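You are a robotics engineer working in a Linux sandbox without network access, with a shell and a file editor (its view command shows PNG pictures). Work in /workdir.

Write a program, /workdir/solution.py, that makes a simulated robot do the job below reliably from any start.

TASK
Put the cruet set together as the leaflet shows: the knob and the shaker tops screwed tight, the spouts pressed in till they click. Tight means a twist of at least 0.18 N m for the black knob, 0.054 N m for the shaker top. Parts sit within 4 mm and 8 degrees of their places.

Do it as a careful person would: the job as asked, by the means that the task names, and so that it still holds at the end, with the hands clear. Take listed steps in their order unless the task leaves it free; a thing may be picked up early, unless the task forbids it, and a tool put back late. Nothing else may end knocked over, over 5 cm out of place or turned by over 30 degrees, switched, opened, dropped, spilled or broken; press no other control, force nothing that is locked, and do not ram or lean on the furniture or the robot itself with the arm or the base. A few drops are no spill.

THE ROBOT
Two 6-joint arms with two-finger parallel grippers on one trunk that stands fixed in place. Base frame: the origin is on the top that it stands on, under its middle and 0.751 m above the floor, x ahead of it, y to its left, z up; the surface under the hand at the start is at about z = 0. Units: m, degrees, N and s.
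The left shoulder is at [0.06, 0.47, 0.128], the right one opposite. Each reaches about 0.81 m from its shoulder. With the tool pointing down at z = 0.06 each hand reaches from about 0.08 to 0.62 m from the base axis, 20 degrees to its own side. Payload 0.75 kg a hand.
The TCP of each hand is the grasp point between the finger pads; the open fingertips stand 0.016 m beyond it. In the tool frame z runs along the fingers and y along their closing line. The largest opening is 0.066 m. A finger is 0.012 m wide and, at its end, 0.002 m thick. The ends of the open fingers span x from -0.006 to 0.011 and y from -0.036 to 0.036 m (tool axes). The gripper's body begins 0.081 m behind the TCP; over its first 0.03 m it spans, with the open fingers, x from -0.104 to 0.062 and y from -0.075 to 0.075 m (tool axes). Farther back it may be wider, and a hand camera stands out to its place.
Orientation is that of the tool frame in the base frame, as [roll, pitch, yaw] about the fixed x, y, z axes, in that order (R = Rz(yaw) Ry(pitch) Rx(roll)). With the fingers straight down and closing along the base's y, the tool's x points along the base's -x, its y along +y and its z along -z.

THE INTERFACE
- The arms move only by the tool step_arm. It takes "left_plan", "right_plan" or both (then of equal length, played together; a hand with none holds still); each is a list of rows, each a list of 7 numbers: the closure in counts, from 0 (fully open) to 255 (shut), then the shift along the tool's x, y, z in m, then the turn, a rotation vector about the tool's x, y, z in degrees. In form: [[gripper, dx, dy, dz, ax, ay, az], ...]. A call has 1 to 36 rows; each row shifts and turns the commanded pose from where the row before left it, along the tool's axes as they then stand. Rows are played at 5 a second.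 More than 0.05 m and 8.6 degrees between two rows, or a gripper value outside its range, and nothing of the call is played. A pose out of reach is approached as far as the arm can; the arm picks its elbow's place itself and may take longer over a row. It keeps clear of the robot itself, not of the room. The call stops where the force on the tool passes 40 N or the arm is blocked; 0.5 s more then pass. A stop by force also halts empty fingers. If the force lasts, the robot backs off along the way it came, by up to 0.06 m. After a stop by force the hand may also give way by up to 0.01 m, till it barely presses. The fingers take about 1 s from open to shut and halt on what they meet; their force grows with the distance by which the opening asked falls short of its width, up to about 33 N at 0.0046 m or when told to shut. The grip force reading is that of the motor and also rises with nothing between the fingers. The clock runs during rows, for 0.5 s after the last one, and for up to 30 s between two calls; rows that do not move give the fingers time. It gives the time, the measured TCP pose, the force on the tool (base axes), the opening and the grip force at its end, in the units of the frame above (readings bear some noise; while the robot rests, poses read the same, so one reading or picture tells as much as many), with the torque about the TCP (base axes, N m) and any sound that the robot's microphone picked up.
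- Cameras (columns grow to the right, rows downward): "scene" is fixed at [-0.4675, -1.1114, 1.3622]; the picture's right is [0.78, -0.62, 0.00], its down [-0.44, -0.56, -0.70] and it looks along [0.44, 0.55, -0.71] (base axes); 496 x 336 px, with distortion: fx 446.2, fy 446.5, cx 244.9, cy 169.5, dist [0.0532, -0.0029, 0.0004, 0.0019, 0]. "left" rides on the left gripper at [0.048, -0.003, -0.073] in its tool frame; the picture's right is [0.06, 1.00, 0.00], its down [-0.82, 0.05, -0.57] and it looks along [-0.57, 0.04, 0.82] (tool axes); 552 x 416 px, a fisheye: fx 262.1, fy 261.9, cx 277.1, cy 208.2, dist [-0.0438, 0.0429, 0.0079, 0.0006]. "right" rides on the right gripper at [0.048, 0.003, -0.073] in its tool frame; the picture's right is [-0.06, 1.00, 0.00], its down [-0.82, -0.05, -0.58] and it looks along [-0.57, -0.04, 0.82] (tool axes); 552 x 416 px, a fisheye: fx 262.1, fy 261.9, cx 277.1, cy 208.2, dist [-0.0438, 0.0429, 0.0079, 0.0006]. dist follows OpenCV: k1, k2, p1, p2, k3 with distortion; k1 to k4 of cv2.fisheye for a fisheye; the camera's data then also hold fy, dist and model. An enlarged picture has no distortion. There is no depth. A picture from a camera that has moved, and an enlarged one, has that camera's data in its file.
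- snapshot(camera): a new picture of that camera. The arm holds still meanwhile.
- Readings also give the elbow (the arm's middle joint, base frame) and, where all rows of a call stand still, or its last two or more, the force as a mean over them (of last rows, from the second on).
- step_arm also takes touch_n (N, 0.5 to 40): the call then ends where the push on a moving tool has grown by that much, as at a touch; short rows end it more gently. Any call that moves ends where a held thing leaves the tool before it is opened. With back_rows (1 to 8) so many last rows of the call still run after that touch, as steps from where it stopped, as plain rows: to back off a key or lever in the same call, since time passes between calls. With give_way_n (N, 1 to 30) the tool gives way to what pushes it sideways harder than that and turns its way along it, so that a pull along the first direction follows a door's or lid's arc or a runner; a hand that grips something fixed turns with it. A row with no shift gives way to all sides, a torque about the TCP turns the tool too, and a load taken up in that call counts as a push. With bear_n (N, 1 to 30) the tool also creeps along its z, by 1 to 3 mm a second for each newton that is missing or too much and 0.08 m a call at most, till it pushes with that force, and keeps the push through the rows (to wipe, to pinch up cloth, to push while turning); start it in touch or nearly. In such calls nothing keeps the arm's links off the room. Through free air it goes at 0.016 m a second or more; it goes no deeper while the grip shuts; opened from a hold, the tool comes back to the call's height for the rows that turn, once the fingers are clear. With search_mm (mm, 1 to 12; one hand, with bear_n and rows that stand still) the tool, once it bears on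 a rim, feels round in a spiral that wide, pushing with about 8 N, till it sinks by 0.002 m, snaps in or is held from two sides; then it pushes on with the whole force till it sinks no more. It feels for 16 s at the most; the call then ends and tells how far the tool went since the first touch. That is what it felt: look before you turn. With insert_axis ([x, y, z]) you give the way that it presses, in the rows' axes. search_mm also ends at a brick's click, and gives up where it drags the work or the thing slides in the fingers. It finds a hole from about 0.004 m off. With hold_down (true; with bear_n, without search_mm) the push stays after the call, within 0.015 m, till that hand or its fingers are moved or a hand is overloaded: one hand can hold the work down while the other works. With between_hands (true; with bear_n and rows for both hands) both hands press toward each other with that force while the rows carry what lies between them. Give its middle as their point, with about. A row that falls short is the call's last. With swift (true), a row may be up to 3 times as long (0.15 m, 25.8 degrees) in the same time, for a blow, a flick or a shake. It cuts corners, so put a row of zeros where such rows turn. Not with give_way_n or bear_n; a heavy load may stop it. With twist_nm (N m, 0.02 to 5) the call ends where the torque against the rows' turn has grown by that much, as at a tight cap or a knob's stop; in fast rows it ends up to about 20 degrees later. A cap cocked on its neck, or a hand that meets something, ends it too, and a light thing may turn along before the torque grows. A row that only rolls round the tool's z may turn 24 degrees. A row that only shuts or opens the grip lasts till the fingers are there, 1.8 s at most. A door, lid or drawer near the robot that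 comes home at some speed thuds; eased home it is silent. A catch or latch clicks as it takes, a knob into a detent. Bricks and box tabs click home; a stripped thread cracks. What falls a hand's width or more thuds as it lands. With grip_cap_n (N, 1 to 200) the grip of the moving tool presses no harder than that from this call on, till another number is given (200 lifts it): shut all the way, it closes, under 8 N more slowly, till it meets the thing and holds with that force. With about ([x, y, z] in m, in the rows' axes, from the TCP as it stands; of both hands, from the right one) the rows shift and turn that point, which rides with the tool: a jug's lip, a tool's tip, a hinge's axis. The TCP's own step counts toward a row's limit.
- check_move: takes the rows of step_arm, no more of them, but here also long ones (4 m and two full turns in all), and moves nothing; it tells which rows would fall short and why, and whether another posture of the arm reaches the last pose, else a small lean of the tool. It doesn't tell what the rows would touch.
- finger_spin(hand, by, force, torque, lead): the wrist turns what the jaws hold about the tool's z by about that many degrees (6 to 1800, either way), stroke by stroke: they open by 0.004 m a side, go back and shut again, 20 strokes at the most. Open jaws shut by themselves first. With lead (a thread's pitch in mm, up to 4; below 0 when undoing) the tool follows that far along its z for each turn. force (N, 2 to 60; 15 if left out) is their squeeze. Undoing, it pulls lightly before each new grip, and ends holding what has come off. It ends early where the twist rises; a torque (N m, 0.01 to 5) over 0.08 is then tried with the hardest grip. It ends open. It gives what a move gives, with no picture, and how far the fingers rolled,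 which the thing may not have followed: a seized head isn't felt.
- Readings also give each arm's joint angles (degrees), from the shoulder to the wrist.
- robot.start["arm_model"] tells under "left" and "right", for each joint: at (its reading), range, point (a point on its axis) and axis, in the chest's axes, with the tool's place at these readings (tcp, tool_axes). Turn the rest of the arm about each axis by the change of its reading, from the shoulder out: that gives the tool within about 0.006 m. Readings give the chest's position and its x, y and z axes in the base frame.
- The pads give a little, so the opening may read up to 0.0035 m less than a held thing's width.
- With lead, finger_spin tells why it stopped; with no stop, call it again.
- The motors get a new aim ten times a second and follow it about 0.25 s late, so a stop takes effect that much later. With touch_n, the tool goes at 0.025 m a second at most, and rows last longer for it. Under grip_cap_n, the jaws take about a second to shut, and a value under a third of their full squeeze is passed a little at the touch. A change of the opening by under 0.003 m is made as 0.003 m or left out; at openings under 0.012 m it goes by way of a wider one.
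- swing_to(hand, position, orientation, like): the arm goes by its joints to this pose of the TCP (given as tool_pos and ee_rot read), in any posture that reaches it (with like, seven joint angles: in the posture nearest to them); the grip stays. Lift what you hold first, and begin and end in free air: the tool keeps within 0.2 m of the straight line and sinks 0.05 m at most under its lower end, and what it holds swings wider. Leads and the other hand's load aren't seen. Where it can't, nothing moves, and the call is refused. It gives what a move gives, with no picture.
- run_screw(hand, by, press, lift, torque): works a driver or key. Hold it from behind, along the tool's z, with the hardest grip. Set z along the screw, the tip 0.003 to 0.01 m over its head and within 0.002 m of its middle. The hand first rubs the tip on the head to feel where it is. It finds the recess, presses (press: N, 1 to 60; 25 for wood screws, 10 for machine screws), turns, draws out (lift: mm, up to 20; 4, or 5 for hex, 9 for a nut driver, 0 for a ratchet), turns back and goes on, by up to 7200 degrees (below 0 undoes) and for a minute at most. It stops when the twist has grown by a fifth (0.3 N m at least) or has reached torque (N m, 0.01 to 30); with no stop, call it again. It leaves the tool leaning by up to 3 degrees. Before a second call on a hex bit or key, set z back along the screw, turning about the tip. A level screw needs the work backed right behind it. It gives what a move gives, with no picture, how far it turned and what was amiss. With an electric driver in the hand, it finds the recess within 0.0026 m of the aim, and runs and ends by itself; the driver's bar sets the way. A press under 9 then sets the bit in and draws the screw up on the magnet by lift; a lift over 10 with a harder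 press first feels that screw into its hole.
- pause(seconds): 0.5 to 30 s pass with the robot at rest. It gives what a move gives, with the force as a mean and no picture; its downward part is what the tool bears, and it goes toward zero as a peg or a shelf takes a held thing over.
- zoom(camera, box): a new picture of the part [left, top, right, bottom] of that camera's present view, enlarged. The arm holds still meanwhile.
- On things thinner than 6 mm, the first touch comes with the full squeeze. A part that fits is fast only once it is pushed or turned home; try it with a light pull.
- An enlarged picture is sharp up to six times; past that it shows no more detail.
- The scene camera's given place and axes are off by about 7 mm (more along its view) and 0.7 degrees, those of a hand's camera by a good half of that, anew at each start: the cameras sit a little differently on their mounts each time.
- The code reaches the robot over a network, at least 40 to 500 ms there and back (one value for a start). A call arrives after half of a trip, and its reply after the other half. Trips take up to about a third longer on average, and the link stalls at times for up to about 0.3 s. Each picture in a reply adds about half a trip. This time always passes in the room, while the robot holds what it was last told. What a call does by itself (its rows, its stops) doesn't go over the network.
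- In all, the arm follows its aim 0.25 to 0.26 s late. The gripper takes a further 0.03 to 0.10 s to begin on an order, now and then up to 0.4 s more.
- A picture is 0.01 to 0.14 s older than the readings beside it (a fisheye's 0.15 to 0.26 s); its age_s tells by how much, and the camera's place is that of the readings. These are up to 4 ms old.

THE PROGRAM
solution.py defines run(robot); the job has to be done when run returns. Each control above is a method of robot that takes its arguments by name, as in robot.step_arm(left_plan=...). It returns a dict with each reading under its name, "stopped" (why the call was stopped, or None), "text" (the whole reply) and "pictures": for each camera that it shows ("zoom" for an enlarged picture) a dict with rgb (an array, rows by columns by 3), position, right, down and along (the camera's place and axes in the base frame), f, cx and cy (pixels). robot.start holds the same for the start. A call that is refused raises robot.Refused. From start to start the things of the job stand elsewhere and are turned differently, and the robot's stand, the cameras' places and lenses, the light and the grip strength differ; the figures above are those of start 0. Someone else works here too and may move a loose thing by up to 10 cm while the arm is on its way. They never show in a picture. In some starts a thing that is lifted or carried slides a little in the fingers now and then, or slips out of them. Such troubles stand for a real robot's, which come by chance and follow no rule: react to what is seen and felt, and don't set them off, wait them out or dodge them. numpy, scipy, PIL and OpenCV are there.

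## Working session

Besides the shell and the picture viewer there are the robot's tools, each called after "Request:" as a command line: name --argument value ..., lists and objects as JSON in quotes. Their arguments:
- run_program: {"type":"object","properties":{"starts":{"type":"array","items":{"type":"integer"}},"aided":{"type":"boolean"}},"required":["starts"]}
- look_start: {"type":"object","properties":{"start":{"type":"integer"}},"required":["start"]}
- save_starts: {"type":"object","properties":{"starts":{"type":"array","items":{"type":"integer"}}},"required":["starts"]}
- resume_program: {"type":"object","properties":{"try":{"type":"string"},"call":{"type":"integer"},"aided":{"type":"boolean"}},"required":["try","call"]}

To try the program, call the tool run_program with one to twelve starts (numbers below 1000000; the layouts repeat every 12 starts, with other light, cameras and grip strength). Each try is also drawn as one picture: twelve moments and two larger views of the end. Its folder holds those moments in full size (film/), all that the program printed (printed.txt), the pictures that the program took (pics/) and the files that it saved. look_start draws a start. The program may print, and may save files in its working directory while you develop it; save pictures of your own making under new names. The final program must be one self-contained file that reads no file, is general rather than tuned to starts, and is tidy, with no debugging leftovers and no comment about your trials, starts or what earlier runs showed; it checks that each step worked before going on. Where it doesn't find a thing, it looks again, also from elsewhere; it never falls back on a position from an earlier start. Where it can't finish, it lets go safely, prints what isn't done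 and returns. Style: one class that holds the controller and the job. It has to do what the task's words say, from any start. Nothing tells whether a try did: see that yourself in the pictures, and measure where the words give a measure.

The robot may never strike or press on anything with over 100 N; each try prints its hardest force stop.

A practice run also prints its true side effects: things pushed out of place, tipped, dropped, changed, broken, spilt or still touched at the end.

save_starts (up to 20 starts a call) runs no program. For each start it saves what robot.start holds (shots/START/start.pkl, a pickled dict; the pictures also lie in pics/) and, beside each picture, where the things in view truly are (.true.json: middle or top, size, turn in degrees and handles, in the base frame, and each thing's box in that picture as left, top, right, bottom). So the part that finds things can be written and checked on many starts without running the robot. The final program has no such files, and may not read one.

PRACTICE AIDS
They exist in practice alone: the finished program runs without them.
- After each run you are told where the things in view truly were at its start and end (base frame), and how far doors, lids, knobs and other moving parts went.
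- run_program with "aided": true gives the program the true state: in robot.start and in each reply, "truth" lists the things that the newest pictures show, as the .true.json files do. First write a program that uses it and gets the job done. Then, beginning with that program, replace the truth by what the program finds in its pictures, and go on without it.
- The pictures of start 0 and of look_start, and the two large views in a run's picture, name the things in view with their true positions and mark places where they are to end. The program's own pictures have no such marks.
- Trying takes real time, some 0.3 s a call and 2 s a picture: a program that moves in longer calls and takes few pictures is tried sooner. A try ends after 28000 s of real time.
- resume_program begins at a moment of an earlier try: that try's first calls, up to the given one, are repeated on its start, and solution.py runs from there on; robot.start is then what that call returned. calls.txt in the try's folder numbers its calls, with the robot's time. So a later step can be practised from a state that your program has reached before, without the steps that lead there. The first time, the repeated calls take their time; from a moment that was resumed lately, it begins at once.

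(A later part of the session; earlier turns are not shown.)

```bash
cd /workdir && sed -n 250,459p src/b_motion.py
```

```text
        positions, frames = forward(arm, postures)
        turned = norm(turn_vector(np.swapaxes(frames[:-1], 1, 2) @ frames[1:]))
        effort = np.maximum.reduce([norm(np.diff(positions, axis=0)), turned * 0.25,
                                    abs(np.diff(postures, axis=0)).max(1) * 0.2])
        way = np.r_[0, np.cumsum(effort / steps + 1e-9)]
        speeds = np.r_[0.5, np.ones(int(way[-1])), 0.6, 0.25]
        marks = np.cumsum(speeds) / speeds.sum() * way[-1]
        return np.stack([np.interp(marks, way, column) for column in postures.T], 1)

    def joint_path(self, arm, corners, step):
        """Evenly spaced postures along straight joint moves."""
        legs = [np.linspace(a, b, 30, endpoint=False) for a, b in zip(corners, corners[1:])]
        return self.paced(arm, np.vstack(legs + [corners[-1]]), step)

    @staticmethod
    def shifted(arm, q, shift):
        """A posture with the hand shifted: straight if the arm can, else raised by the shoulder."""
        position, frame = forward(arm, q)
        moved, slack = inverse(arm, position + shift, frame)
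        if slack > 0 and abs(moved - q).max() < 70 * DEG:
            return moved
        reach = max(norm((position - arm.shoulder)[:2]), 0.25)
        return np.maximum(q - np.eye(6)[1] * norm(shift) / reach, JOINT_LOW)

    def level_routes(self, arm, start, goal, plain):
        """Corners of ways between two postures on which the hand only turns about the vertical: plain ones, or random detours."""
        (origin, attitude), (position, frame) = forward(arm, start), forward(arm, goal)
        change = frame @ attitude.T
        yaw, share = np.arctan2(change[1, 0] - change[0, 1], change[0, 0] + change[1, 1]), np.linspace(0, 1, 16)
        tilts = turn(share[:, None] * turn_vector(turn_about(2, -yaw) @ change))
        detours = np.zeros((1, 3)) if plain else self.random.normal(0, (0.04, 0.04, 0.6), (10, 3))
        ways_round = (yaw, yaw - np.sign(yaw) * 2 * np.pi)
        for up, way, (x, y, delay) in itertools.product((0, 0.02, 0.04, 0.07, 0.11), ways_round, detours):
            points = origin + share[:, None] * (position - origin) + np.sin(np.pi * share)[:, None] * [x, y, 0]
            points[:, 2] = points[:, 2].max() + up
            corners, slack = inverse(arm, points, turn_about(2, share ** np.exp(delay) * way) @ tilts @ attitude)
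            corners = [start, *corners, goal]
            if slack.min() > -3 * DEG and abs(np.diff(corners, axis=0)).max() < 70 * DEG:
                yield corners

    def route_choices(self, arm, start, goal, manner):
        """Corners of ways between two postures: plain ones over the top, random ones, or ones that creep out and in.

        A wide load is kept level.
        """
        if arm.held and not arm.held.thing.shape.turned:
            yield from self.level_routes(arm, start, goal, manner == "plain")
            return
        if manner == "creeping":
            first, last = self.way_out(arm, start), self.way_out(arm, goal)[::-1]
            yield from (first[:-1] + corners + last[1:] for corners in self.route_choices(arm, first[-1], last[0], "plain"))
            return
        if manner == "plain":
            for up, down in sorted(itertools.product((0, 0.05, 0.11, 0.19), repeat=2), key=sum):
                yield [start, self.shifted(arm, start, up * UP), self.shifted(arm, goal, down * UP), goal]
        backs = -forward(arm, np.array([start, goal]))[1][:, :, 2]
        for _ in range(100):
            ways = unit(UP + backs * self.random.uniform(0, 1.5, (2, 1)) + self.random.normal(0, 0.35, (2, 3)))
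            out, down = ways * self.random.uniform(0.02, 0.15, (2, 1))
            middle = start + self.random.uniform(0.2, 0.8, 6) * (goal - start) + self.random.normal(0, 12 * DEG, 6)
            middle = np.clip(self.shifted(arm, middle, self.random.uniform(0.05, 0.25) * UP), JOINT_LOW, JOINT_HIGH)
            yield [start, self.shifted(arm, start, out), middle, self.shifted(arm, goal, down), goal]

    def way_out(self, arm, q):
        """Postures that lead from a narrow place into the open, each by the short step that gains the most room."""
        way, balls, solids = [q], self.moving_balls(arm), self.obstacles(arm)
        while len(way) < 16 and self.clearance(arm, way[-1], balls, solids) < 0.027:
            position, frame = forward(arm, way[-1])
            steps, turns = 0.012 * unit(self.random.normal(UP / 2, 1, (150, 3))), self.random.normal(0, DEG, (150, 3))
            options = np.clip(inverse(arm, position + steps, turn(turns) @ frame)[0], JOINT_LOW, JOINT_HIGH)
            gaps = self.clearance(arm, np.array([(way[-1] + options) / 2, options]), balls, solids)
            gain = gaps.sum(0) + 0.6 * forward(arm, options)[0][:, 2] - (abs(options - way[-1]).max(1) > 15 * DEG)
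            way.append(options[gain.argmax()])
        return way

    def find_route(self, arm, goal, margin, manner="plain"):
        """The first way to a posture that keeps the margin, else the roomiest; its room is 1 at the margin and 0 at the least."""
        start, balls, solids = self.joints(arm), self.moving_balls(arm), self.obstacles(arm)
        ends = self.clearance(arm, np.array([start, goal]), balls, solids, margin) - 1.5 * MM
        tips, best = forward(arm, np.array([start, goal]))[0], Record(room=-np.inf, corners=[start, goal])
        for corners in self.route_choices(arm, start, goal, manner):
            path = self.joint_path(arm, corners, 0.01)
            away = np.maximum(norm(forward(arm, path)[0][:, None] - tips), 0.1 * norm(path[:, None] - [start, goal]))
            least = np.minimum((ends + 0.04 * away).min(1), 0.006)
            wanted = np.minimum((ends + 0.15 * away).min(1), margin - 1e-6)
            room = ((self.clearance(arm, path, balls, solids, margin) - least) / (wanted - least + 1e-5)).min()
            if room > best.room:
                best = Record(room=room, corners=corners)
            if room >= 1:
                break
        return best

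    def drive(self, arm, corners, step):
        """Follow a way through free air, more slowly where it is narrow."""
        path = np.vstack([corners[0], self.joint_path(arm, corners, 0.005)])
        gaps = self.clearance(arm, path, self.moving_balls(arm), self.obstacles(arm))
        steps = np.clip(1.3 * ndimage.minimum_filter1d(gaps, 7), 0.007, step)
        self.anchor(arm)
        self.follow(arm, self.paced(arm, path, ndimage.uniform_filter1d(steps, 5)[1:]))

    @staticmethod
    def rest_posture(arm):
        side = SIDE[arm.name]
        return inverse(arm, np.array([0.3, 0.42 * side, 0.3]), tool_frame(-0.7 * side, 0.15))[0]

    def gap_to_other(self, arm, path):
        return self.clearance(arm, path, self.moving_balls(arm), self.arm_solids(arm.other)).min()

    def make_way(self, arm):
        """Send an idle arm to its rest if it has a free way there; tells whether it went."""
        if arm.held or self.at_rest(arm):
            return False
        route = self.find_route(arm, self.rest_posture(arm), 0.025)
        if route.room > 0:
            self.drive(arm, route.corners, 0.033)
        return route.room > 0

    def try_travel(self, arm, goal, margin=0.025, step=0.033):
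        """Go to a posture round all that is known, moving the other arm away if need be; tells whether there was a way."""
        for manner in ("plain", "random", "random", "creeping", "creeping"):
            try:
                route = self.find_route(arm, goal, margin, manner)
                gap = self.gap_to_other(arm, self.joint_path(arm, route.corners, 0.02))
                if (gap < 0.025 or route.room < 0.7) and self.make_way(arm.other):
                    route, gap = self.find_route(arm, goal, margin, manner), 0
                if route.room > 0 and (gap > -0.01 or arm.other.held):
                    self.drive(arm, route.corners, step)
                    return True
            except Setback:
                if self.reply["stopped"]:
                    raise
        return False

    def travel(self, arm, goal, margin=0.025, step=0.033):
        if not self.try_travel(arm, goal, margin, step):
            raise Setback("no free way for the %s arm" % arm.name)

    def at_rest(self, arm):
        return norm(self.joints(arm) - self.rest_posture(arm)) < 5 * DEG

    def rest(self, arm, margin=0.025):
        if not self.at_rest(arm):
            self.travel(arm, self.rest_posture(arm), margin)

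    def withdraw(self, arm):
        """Lift a hand out of the things on the table."""
        lift = 0.19 - self.pose(arm)[0][2]
        if lift > 0.02:
            self.travel(arm, self.shifted(arm, self.joints(arm), lift * UP), step=0.02)

    # ------------------------------------------------------------------ pictures

    @staticmethod
    def picture_frame(picture):
        left, _, right = np.linalg.svd(np.array([picture["right"], picture["down"], picture["along"]]).T)
        return left @ right

    def make_view(self, arm, picture):
        place, attitude = arm.mount
        frame = self.picture_frame(picture) @ attitude.T
        reading = self.reconcile(arm, arm.reading, picture["position"] - frame @ place, frame, [8.0, 3.0])
        view = Record(arm=arm, rgb=picture["rgb"], size=picture["rgb"].shape[1::-1], reading=reading, slack=scatter(1.5),
                      focal=np.array([picture["f"], picture.get("fy", picture["f"])]),
                      middle=np.array([picture["cx"], picture["cy"]]),
                      dist=np.r_[picture["dist"][::-1], 1] if picture.get("model") == "fisheye" else None,
                      postures=[(each, each.reading, each.opening) for each in self.arms])
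        view.centre, view.frame = self.camera_pose(arm, view.reading)
        return view

    def snapshot(self, arm):
        return self.make_view(arm, self.call("snapshot", camera=arm.name)["pictures"][arm.name])

    def preview(self, arm, q):
        """The camera's view from a posture, without a picture."""
        view = Record(**vars(arm.lens))
        view.postures = [(arm, q - arm.errors[:6], arm.opening), (arm.other, arm.other.reading, arm.other.opening)]
        view.centre, view.frame = self.camera_pose(arm, q - arm.errors[:6])
        return view

    def zoom(self, arm, centre, radius):
        """An enlarged picture of a ball in the room, or the whole picture if that does not fit."""
        lens = self.preview(arm, self.joints(arm))
        rim = project(lens, centre + radius * heading(np.arange(8) * np.pi / 4) @ frame_along(centre - lens.centre).T)
        half = max(np.ptp(rim, axis=0).max() / 2, 46)
        if half > 150:
            return self.snapshot(arm)
        middle = np.clip((rim.min(0) + rim.max(0)) / 2, half, np.array(lens.size) - half)
        reply = self.call("zoom", camera=arm.name, box=np.r_[middle - half, middle + half].tolist())
        return self.make_view(arm, reply["pictures"]["zoom"])

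    def go_and_see(self, arm, points, worth, solids, nearest=0.13):
        """Bring a camera to where it shows the points, from the direction of most worth."""
        count, target = 2500, points.mean(0)
        rise = np.arcsin(self.random.uniform(0.1, 1, (count, 1)))
        sights = heading(self.random.uniform(0, 2 * np.pi, count)) * np.cos(rise) + UP * np.sin(rise)
        distances = nearest + self.random.exponential(0.05, count)
        aims = frame_along(np.array([-0.25, 0, 1]) + self.random.normal(0, 0.14, (count, 3)))
        frames = frame_along(-sights) @ turn_about(2, self.random.uniform(0, 2 * np.pi, count)) @ np.swapaxes(aims, 1, 2)
        q, slack = inverse(arm, target + sights * distances[:, None] - frames @ (arm.mount[0] + arm.errors[6:9]), frames)
        merit = worth(sights) - 5 * distances - 0.12 * norm(q - self.joints(arm))
        order = [k for k in np.argsort(-merit) if slack[k] > 2 * DEG]
        balls, obstacles = self.moving_balls(arm), self.obstacles(arm)
        batches = (q[order[first:first + 60]] for first in range(0, len(order), 60))
        goals = (goal for batch in batches for goal in batch[self.clearance(arm, batch, balls, obstacles) > 0.02]
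                 if self.unblocked(self.preview(arm, goal), points, solids).mean() > 0.8)
        for manner, goal in zip(["plain"] * 12 + ["random", "random", "creeping"] + ["plain"] * 12, goals):
            if self.find_route(arm, goal, 0.02, manner).room > 0.5 * (manner == "plain") and self.try_travel(arm, goal, 0.02):
                return True
        return False
```

```bash
cd /workdir; ls; wc -l src/*.py; diff <(cat src/*.py) final_v2.py
```

```text
__pycache__
cal1.py
cam.py
conv.py
dev.py
dev2.py
devlib.py
dry.py
dry2.py
dumplog.py
e1.py
e2.py
e3.py
e4.py
e5.py
e6.py
e7.py
ed.py
ends.py
f.sh
final_v1.py
final_v2.py
fitq.py
kin.py
lagfit.py
lib.py
lint.py
lo.sh
mk.sh
mkres.py
mksv.py
mont.py
mt.py
pics
pm.py
rect.py
runs
sfm.py
shots
sm.sh
solution.py
src
src_bak1
src_bak2
src_bak3
src_bak4
src_bak5
src_bak6
src_bak7
src_bak8
src_bak9
src_old
st_insp.py
start0
sv
t1.py
t_105.py
t_a.py
t_att.py
t_b.py
t_balls.py
t_c.py
t_cal.py
t_cal2.py
t_cal3.py
t_cal4.py
t_cg.py
t_cg2.py
t_col.py
t_dim.py
t_dip.py
t_dry.py
t_dry1.py
t_fit.py
t_fit2.py
t_flip.py
t_g.py
t_inv.py
t_inv0.py
t_k.py
t_knob.py
t_l.py
t_lin.py
t_m.py
t_map.py
t_map2.py
t_map3.py
t_o2.py
t_opt.py
t_opt2.py
t_ortho.py
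t_pep.py
t_pep2.py
t_pep3.py
t_plan.py
t_prof.py
t_r.py
t_s2.py
t_self.py
t_shots.py
t_sp.py
t_st.py
t_st2.py
t_stat.py
t_stat2.py
t_survey.py
t_tight.py
t_top.py
t_tr.py
t_v.py
t_votes.py
t_x.py
tr.py
tri.py
v
x1.py
x2.py
x3.py
x4.py
x5.py
xf.py
xl.py
xp.py
xr.py
xt.py
   197 src/a_head.py
   120 src/a_world.py
   347 src/a_x_shapes.py
   459 src/b_motion.py
   144 src/c_calib.py
   249 src/c_vision.py
   244 src/c_where.py
    75 src/d_survey.py
   118 src/e_grasp.py
   453 src/f_handle.py
   117 src/g_screw.py
   219 src/h_job.py
     4 src/z_run.py
  2746 total
478c478
<     caster_shape("pepper", "dusky"),
---
>     caster_shape("pepper", "black"),
541d540
<     "dusky": (-1.0, 0.07, -0.07, 0.3, 0.075, 0.13),
1679,1680c1678,1679
<             best, other = sorted((best, other), key=lambda fit: -self.evidence(fit, views))
<             best.lead = self.evidence(best, views) - self.evidence(other, views)
---
>             best, other = sorted((best, other), key=lambda fit: -self.evidence(fit))
>             best.lead = self.evidence(best) - self.evidence(other)
1688,1690c1687,1689
<     def evidence(fit, views):
<         """What speaks for a fit against its reverse; in enlarged pictures edges found count for it, edges missed against it."""
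<         found, expected, _ = [view.dist is None for view in views] @ fit.tally
---
>     def evidence(fit):
>         """What speaks for a fit against its reverse: each edge found counts for it, each edge missed counts against it."""
>         found, expected, _ = fit.tally.sum(0)
```

```bash
cd /workdir; cp -r src src_bak10; cat src/a_head.py src/g_screw.py
```

```text
"""Assemble the cruet set with two soft arms and their hand cameras."""
import itertools
from types import SimpleNamespace as Record

import cv2
import numpy as np
from scipy import ndimage
from scipy.sparse import coo_matrix
from scipy.sparse.csgraph import connected_components
from scipy.spatial.distance import cdist
from scipy.spatial.transform import Rotation

MM = 1e-3
DEG = np.pi / 180
AHEAD, _, UP = np.eye(3)
HANDS = ("left", "right")

# Arm geometry. Joint angles are kept in the right arm's sign convention.
SIDE = {"left": 1.0, "right": -1.0}
JOINT_SIGNS = {"left": np.array([-1.0, 1, 1, -1, 1, -1]), "right": np.ones(6)}
NOMINAL = {hand: Record(shoulder=np.array([0.06, 0.47 * SIDE[hand], 0.1279]), tilt=np.eye(3)) for hand in HANDS}
UPPER_ARM = np.array([0.05955, 0.0, 0.3])
FOREARM = 0.3
HAND_LENGTH = 0.1997
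JOINT_LOW = np.array([-150, -95, 27, -140, 14, -166]) * DEG
JOINT_HIGH = np.array([150, 66, 168, 140, 120, 166]) * DEG
FULL_OPENING = 0.066
FINGERTIP = 0.016
PAD_CENTRE = 0.003
CAMERA_PLACE = {"left": np.array([48.41, -2.72, -74.25]) * MM, "right": np.array([47.67, 2.52, -72.42]) * MM}
CAMERA_TURN = {"left": np.array([-28.08, -26.42, 83.62]) * DEG, "right": np.array([-26.9, -28.51, 90.19]) * DEG}

# Usual size of an arm's errors: joint offsets, shift and turn of its camera, shift and tilt of its base.
ERROR_SIZES = np.r_[np.array([1.0, 0.5, 0.5, 2.5, 1.8, 2.5]) * DEG, np.array([6, 3, 6]) * MM, [0.23 * DEG] * 3,
                    np.array([3, 1.5, 2]) * MM, np.array([0.15, 0.6]) * DEG]

# Servo model: stiffness (N m/rad), dry friction (as an angle) and its growth with load.
STIFFNESS = np.array([43.0, 265.0, 238.0, 50.0, 150.0, 10.4])
FRICTION = np.array([0.19, 0.32, 0.35, 0.19, 0.21, 0.17]) * DEG
LOAD_FRICTION = np.array([0.0, 0.32, 0.08, 0.0, 0.0, 0.0])
LINK_MASSES = (0.79, 0.32, 0.52)
PUSH_RATE = 2.5

# Survey poses: TCP x, y, z, then the tool's heading and lean in degrees.
SURVEY = {
    "left": [(0.21, 0.03, 0.26, 50, -20), (0.15, 0.16, 0.24, 70, -20), (0.40, 0.28, 0.20, 10, 25),
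             (0.27, 0.42, 0.23, -30, -25), (0.44, 0.11, 0.21, -120, 40), (0.17, 0.15, 0.26, -140, -25),
             (0.33, 0.16, 0.22, -160, -20), (0.26, 0.36, 0.21, -120, -20), (0.28, 0.38, 0.20, -90, -5)],
    "right": [(0.17, -0.17, 0.26, 10, -25), (0.15, -0.28, 0.21, 10, 35), (0.39, -0.32, 0.21, -140, -15),
              (0.23, -0.43, 0.25, -20, -25), (0.20, -0.42, 0.27, 10, -10), (0.33, -0.20, 0.23, 70, 50),
              (0.37, -0.19, 0.18, -170, -25), (0.35, -0.09, 0.25, 130, -25), (0.35, -0.49, 0.24, 40, -25)],
}
# Poses that show the table beside the robot and beyond the boards, where a thing may have rolled to.
OUTSKIRTS = {hand: [(x, y * side, z, yaw * side, lean) for x, y, z, yaw, lean in (
    (0.14, 0.22, 0.22, 175, -5), (0.12, 0.17, 0.24, 140, 0), (0.04, 0.25, 0.24, -150, -10), (-0.06, 0.25, 0.24, -90, -25),
    (-0.08, 0.27, 0.24, -20, -25), (0.44, 0.46, 0.21, 20, -5), (0.3, 0.45, 0.22, 80, -15), (0.5, 0.45, 0.21, -60, -15),
    (0.57, 0.53, 0.2, 45, 5), (0.58, 0.42, 0.2, 70, 10))]
    for hand, side in SIDE.items()}
# The parts of the table that are searched: lowest and highest x, lowest and highest y.
WORK_AREA, WHOLE_TABLE = (0.04, 0.56, -0.58, 0.58), (-0.12, 0.8, -0.86, 0.62)


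def unit(v):
    v = np.asarray(v, float)
    return v / np.maximum(np.linalg.norm(v, axis=-1, keepdims=True), 1e-12)


def norm(v):
    return np.sqrt(np.einsum("...i,...i->...", v, v))


def dot(a, b):
    return np.einsum("...i,...i->...", a, b)


def angle_between(a, b):
    return np.arccos(np.clip(dot(unit(a), unit(b)), -1, 1))


def turn(vector):
    """Rotation matrices of rotation vectors."""
    vector = np.asarray(vector, float)
    return Rotation.from_rotvec(vector.reshape(-1, 3)).as_matrix().reshape(vector.shape + (3,))


def turn_vector(matrix):
    return Rotation.from_matrix(matrix.reshape(-1, 3, 3)).as_rotvec().reshape(matrix.shape[:-1])


def turn_about(axis, angle):
    """Rotation matrices about coordinate axis 0, 1 or 2."""
    cos, sin = np.cos(angle), np.sin(angle)
    matrix = np.zeros(np.shape(angle) + (3, 3))
    i, j = (axis + 1) % 3, (axis + 2) % 3
    matrix[..., axis, axis] = 1
    matrix[..., i, i] = matrix[..., j, j] = cos
    matrix[..., j, i], matrix[..., i, j] = sin, -sin
    return matrix


def turn_onto(a, b):
    """The shortest rotation that takes direction a to direction b."""
    axis = np.cross(a, b)
    if norm(axis) < 1e-9:
        axis = frame_along(a)[:, 0]
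    return turn(unit(axis) * angle_between(a, b))


def frame_along(axis):
    """A frame whose z is the given axis and whose x is level."""
    axis = unit(axis)
    x = unit(np.cross(UP, axis) + 1e-6 * AHEAD)
    y = unit(np.cross(axis, x))
    return np.stack([np.cross(y, axis), y, axis], -1)


def apply(matrix, vector):
    return np.einsum("...ij,...j->...i", matrix, vector)


def skew(v):
    return np.cross(np.eye(3), v[..., None, :])


def heading(angle):
    return np.stack([np.cos(angle), np.sin(angle), np.zeros_like(angle)], -1)


def tool_frame(yaw, lean):
    """A tool that leans from straight down toward a heading, with its camera underneath."""
    return turn_about(2, yaw) @ turn_about(1, -lean) @ np.diag([-1.0, 1.0, -1.0])


def arm_frames(arm, q):
    """TCP position and frame, joint axes and a point on each axis."""
    q = np.asarray(q, float)
    waist = arm.tilt @ turn_about(2, q[..., 0])
    upper = waist @ turn_about(1, q[..., 1])
    fore = upper @ turn_about(1, q[..., 2])
    rolled = fore @ turn_about(2, q[..., 3])
    pitched = rolled @ turn_about(1, q[..., 4])
    tool = pitched @ turn_about(2, q[..., 5])
    elbow = arm.shoulder + upper @ UPPER_ARM
    wrist = elbow + FOREARM * fore[..., 2]
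    shoulder = np.broadcast_to(arm.shoulder, elbow.shape)
    axes = [waist[..., 2], waist[..., 1], waist[..., 1], fore[..., 2], rolled[..., 1], tool[..., 2]]
    points = [shoulder, shoulder, elbow, wrist, wrist, wrist]
    return wrist + HAND_LENGTH * tool[..., 2], tool, np.stack(axes, -2), np.stack(points, -2)


def forward(arm, q):
    return arm_frames(arm, q)[:2]


def jacobian(arm, q, point):
    _, _, axes, points = arm_frames(arm, q)
    return np.vstack([np.cross(axes, point - points).T, axes.T])


def inverse(arm, position, frame):
    """Joint angles for TCP poses, and how far they stay inside the joint limits."""
    wrist = (position - HAND_LENGTH * frame[..., 2] - arm.shoulder) @ arm.tilt
    upper, bend = norm(UPPER_ARM), np.arctan2(UPPER_ARM[0], UPPER_ARM[2])
    cos = np.clip((dot(wrist, wrist) - upper ** 2 - FOREARM ** 2) / (2 * upper * FOREARM), -1, 1)
    elbow = np.arccos(cos)
    waist = np.arctan2(wrist[..., 1], wrist[..., 0])
    shoulder = (np.arctan2(norm(wrist[..., :2]), wrist[..., 2]) - bend
                - np.arctan2(FOREARM * np.sin(elbow), upper + FOREARM * cos))
    fore = arm.tilt @ turn_about(2, waist) @ turn_about(1, shoulder + elbow + bend)
    rest = np.swapaxes(fore, -1, -2) @ frame
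    q = np.stack([waist, shoulder, elbow + bend, np.arctan2(rest[..., 1, 2], rest[..., 0, 2]),
                  np.arccos(np.clip(rest[..., 2, 2], -1, 1)),
                  np.arctan2(rest[..., 2, 1], -rest[..., 2, 0])], -1)
    return q, np.minimum(q - JOINT_LOW, JOINT_HIGH - q).min(-1)


def project(view, points):
    """Pixels at which base-frame points appear."""
    local = (points - view.centre) @ view.frame
    if view.dist is None:
        scale = 1 / np.maximum(local[..., 2], 1e-6)
    else:
        radius = norm(local[..., :2]) + 1e-12
        angle = np.arctan2(radius, local[..., 2])
        scale = angle * np.polyval(view.dist, angle ** 2) / radius
    return local[..., :2] * scale[..., None] * view.focal + view.middle


def bearings(view, pixels):
    """Unit rays through pixels, in the camera's frame."""
    flat = (np.asarray(pixels, float) - view.middle) / view.focal
    if view.dist is None:
        return unit(np.concatenate([flat, np.ones_like(flat[..., :1])], -1))
    radius = norm(flat) + 1e-12
    angles = np.linspace(0, 1.6, 400)
    angle = np.interp(radius, angles * np.polyval(view.dist, angles ** 2), angles)
    return np.concatenate([flat * (np.sin(angle) / radius)[..., None], np.cos(angle)[..., None]], -1)

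    # ------------------------------------------------------------------ screwing

    def stroke_room(self, part, grasp):
        """For a grasp turned clockwise in steps of 5 degrees: how far it can go on turning the part from there."""
        close = Record(**{**vars(grasp), "retreat": 0.002})
        ease, positions, frames = (row[0] for row in self.ease_at(grasp.arm, part, part, 0, [close], CLOCKWISE, RELEASE_PLAY))
        q = inverse(grasp.arm, positions, frames)[0]
        good = (np.minimum(ease, np.roll(ease, -1)) > 0.3) & (abs(np.roll(q, -1, 0) - q).max(1) < 25 * DEG)
        return np.array([np.argmin(np.r_[np.roll(good, -k), False]) for k in range(len(good))]) * 5 * DEG

    def plan_strokes(self, part):
        """The grasp, at the start of its stroke, that turns a part farthest."""
        plans, thread = [], THREADS[part.shape.name]
        for arm, grasp in itertools.product(self.arms, grasp_options(part.shape)):
            if grasp.lean in thread.leans and thread.touch[0] < grasp.touch < thread.touch[1] and grasp.height > 0.006:
                grasp.arm = arm
                entry = self.ease_at(arm, part, part, 0, [grasp], CLOCKWISE, PICK_PLAY)[0][0]
                room = self.stroke_room(part, grasp) * np.isfinite(entry)
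                grasp.stroke = room.max()
                grasp.merit = min(grasp.stroke, 300 * DEG) + 40 * min(grasp.touch, 0.012) + (grasp.lean == 0) + self.whim()
                plans += [spun(grasp, CLOCKWISE[room.argmax()])] * bool(grasp.stroke > 40 * DEG)
        if not plans:
            raise Setback("there is no room to turn the %s" % part.name)
        return max(plans, key=lambda grasp: grasp.merit)

    def begin_stroke(self, arm):
        position, frame = self.pose(arm)
        arm.held.engaged = True
        return Record(arm=arm, axis=arm.held.thing.position, position=position, frame=frame, angle=0.0)

    def end_stroke(self, stroke):
        """Let go of a turned part; the hand turns back first if it cannot leave from where it is."""
        try:
            self.release(stroke.arm)
        except Setback:
            self.swing(stroke, 0.0)
            self.release(stroke.arm)

    def swing(self, stroke, angle, push=0.0, wobble=0.0):
        """Take the hand round the stroke's upright axis to a clockwise angle; returns the twist that the wrist then exerts."""
        arm, count = stroke.arm, int(abs(angle - stroke.angle) / (8 * DEG)) + 1 + 12 * bool(wobble)
        spins = turn_about(2, -np.linspace(stroke.angle, angle, count + 1)[1:])
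        axes = stroke.axis + wobble * heading(np.arange(count) * np.pi / 3)
        path = inverse(arm, axes + spins @ (stroke.position - stroke.axis), spins @ stroke.frame)[0]
        self.follow(arm, path, free=not arm.held, push=push)
        stroke.angle = angle
        return -np.dot(self.reply[arm.name + "_ft_torque"], self.pose(arm)[1][:, 2])

    def wring(self, stroke, seat, push):
        """Rock and twist a part that binds in its seat while pushing it down, and turn it back without the push."""
        arm, part = stroke.arm, stroke.arm.held.thing
        way = np.clip(self.height_over(arm, seat), 0, 0.01) * UP
        deeper = Record(name=part.name, shape=part.shape, position=part.position - way, frame=part.frame)
        room = self.stroke_room(deeper, self.present_grasp(arm))
        back = max(k for k in range(5) if room[-k] >= k * 5 * DEG) * 5 * DEG
        for move in ((-back,), (min(room[0], 40 * DEG - back), push, 2.5 * MM), (0.0,)):
            stroke.position[2] = self.pose(arm)[0][2]
            self.swing(stroke, *move)

    def tighten(self, stroke, due, limit, thread, idle):
        """Turn in short steps while pressing down, so that what is below resists; tells whether the twist is reached when due."""
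        twists, step = [0.0] * thread.readings, thread.step / 2
        self.swing(stroke, stroke.angle, thread.push)
        while stroke.angle < limit - 4 * DEG:
            twists = twists[1:] + [self.swing(stroke, min(stroke.angle + step, limit), thread.push) - idle]
            step = thread.step / (2 if twists[-1] > 0.08 and stroke.angle >= due else 1)
            if np.mean(twists) >= thread.twist and stroke.angle >= due:
                print("The %s is tight at %.2f N m." % (stroke.arm.held.thing.name, np.mean(twists)))
                return True
        return False

    def start_thread(self, arm, seat):
        """Settle the held part on its thread and give it a first turn; returns the angle."""
        part = arm.held.thing
        start = THREADS[part.shape.name].start
        for radius in SETTLING:
            self.circle(arm, seat, start - 2.5 * MM, radius)
            if self.height_over(arm, seat) < start + 0.6 * MM:
                break
        self.rest(arm.other)
        upright = Record(name=part.name, shape=part.shape, position=part.position, frame=seat.frame)
        stroke, angle = self.begin_stroke(arm), self.stroke_room(upright, self.present_grasp(arm))[0] - 5 * DEG
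        if angle > 10 * DEG:
            self.swing(stroke, angle, LIGHT_PUSH)
            self.swing(stroke, angle)
        turned = stroke.angle
        self.end_stroke(stroke)
        return turned

    def screw_tight(self, part, to_go, doubt):
        """Turn a part on its thread stroke by stroke until it is tight; the angle to its seat is known within the doubt."""
        thread, turned, idle = THREADS[part.shape.name], 0.0, [0.0]
        part.frame = np.eye(3)
        grasp = self.plan_strokes(part)
        arm = grasp.arm
        self.rest(arm.other)
        self.reach_for(part, grasp, grasp.retreat, belief(2, 0.2))
        while True:
            self.grip(part, grasp, HARD_GRIP)
            stroke, free = self.begin_stroke(arm), np.clip(to_go - doubt - 60 * DEG - turned, 0, grasp.stroke)
            for angle in np.linspace(0, free, int(np.ceil(free / (90 * DEG))) + 1)[1:]:
                idle.append(self.swing(stroke, angle, 0.4 * thread.push))
            due = to_go + doubt + thread.extra_turn - turned
            tight = free < grasp.stroke - 25 * DEG and self.tighten(stroke, due, grasp.stroke, thread, np.median(idle))
            turned += stroke.angle
            self.swing(stroke, stroke.angle)
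            if tight or turned > to_go + doubt + 900 * DEG:
                break
            arm.held, part.position, part.frame = None, np.r_[stroke.axis[:2], part.position[2]], np.eye(3)
            self.set_opening(arm, grasp.width + 2 * RELEASE_PLAY)
            self.swing(stroke, 0.0)
            self.look_again(arm, part, belief(1.5, 0.1), 0.004)
            self.steer(arm, *self.grasp_pose(part, grasp), 1.5 * MM)
        self.end_stroke(stroke)
        if not tight:
            raise Setback("the %s does not get tight" % part.name)
```

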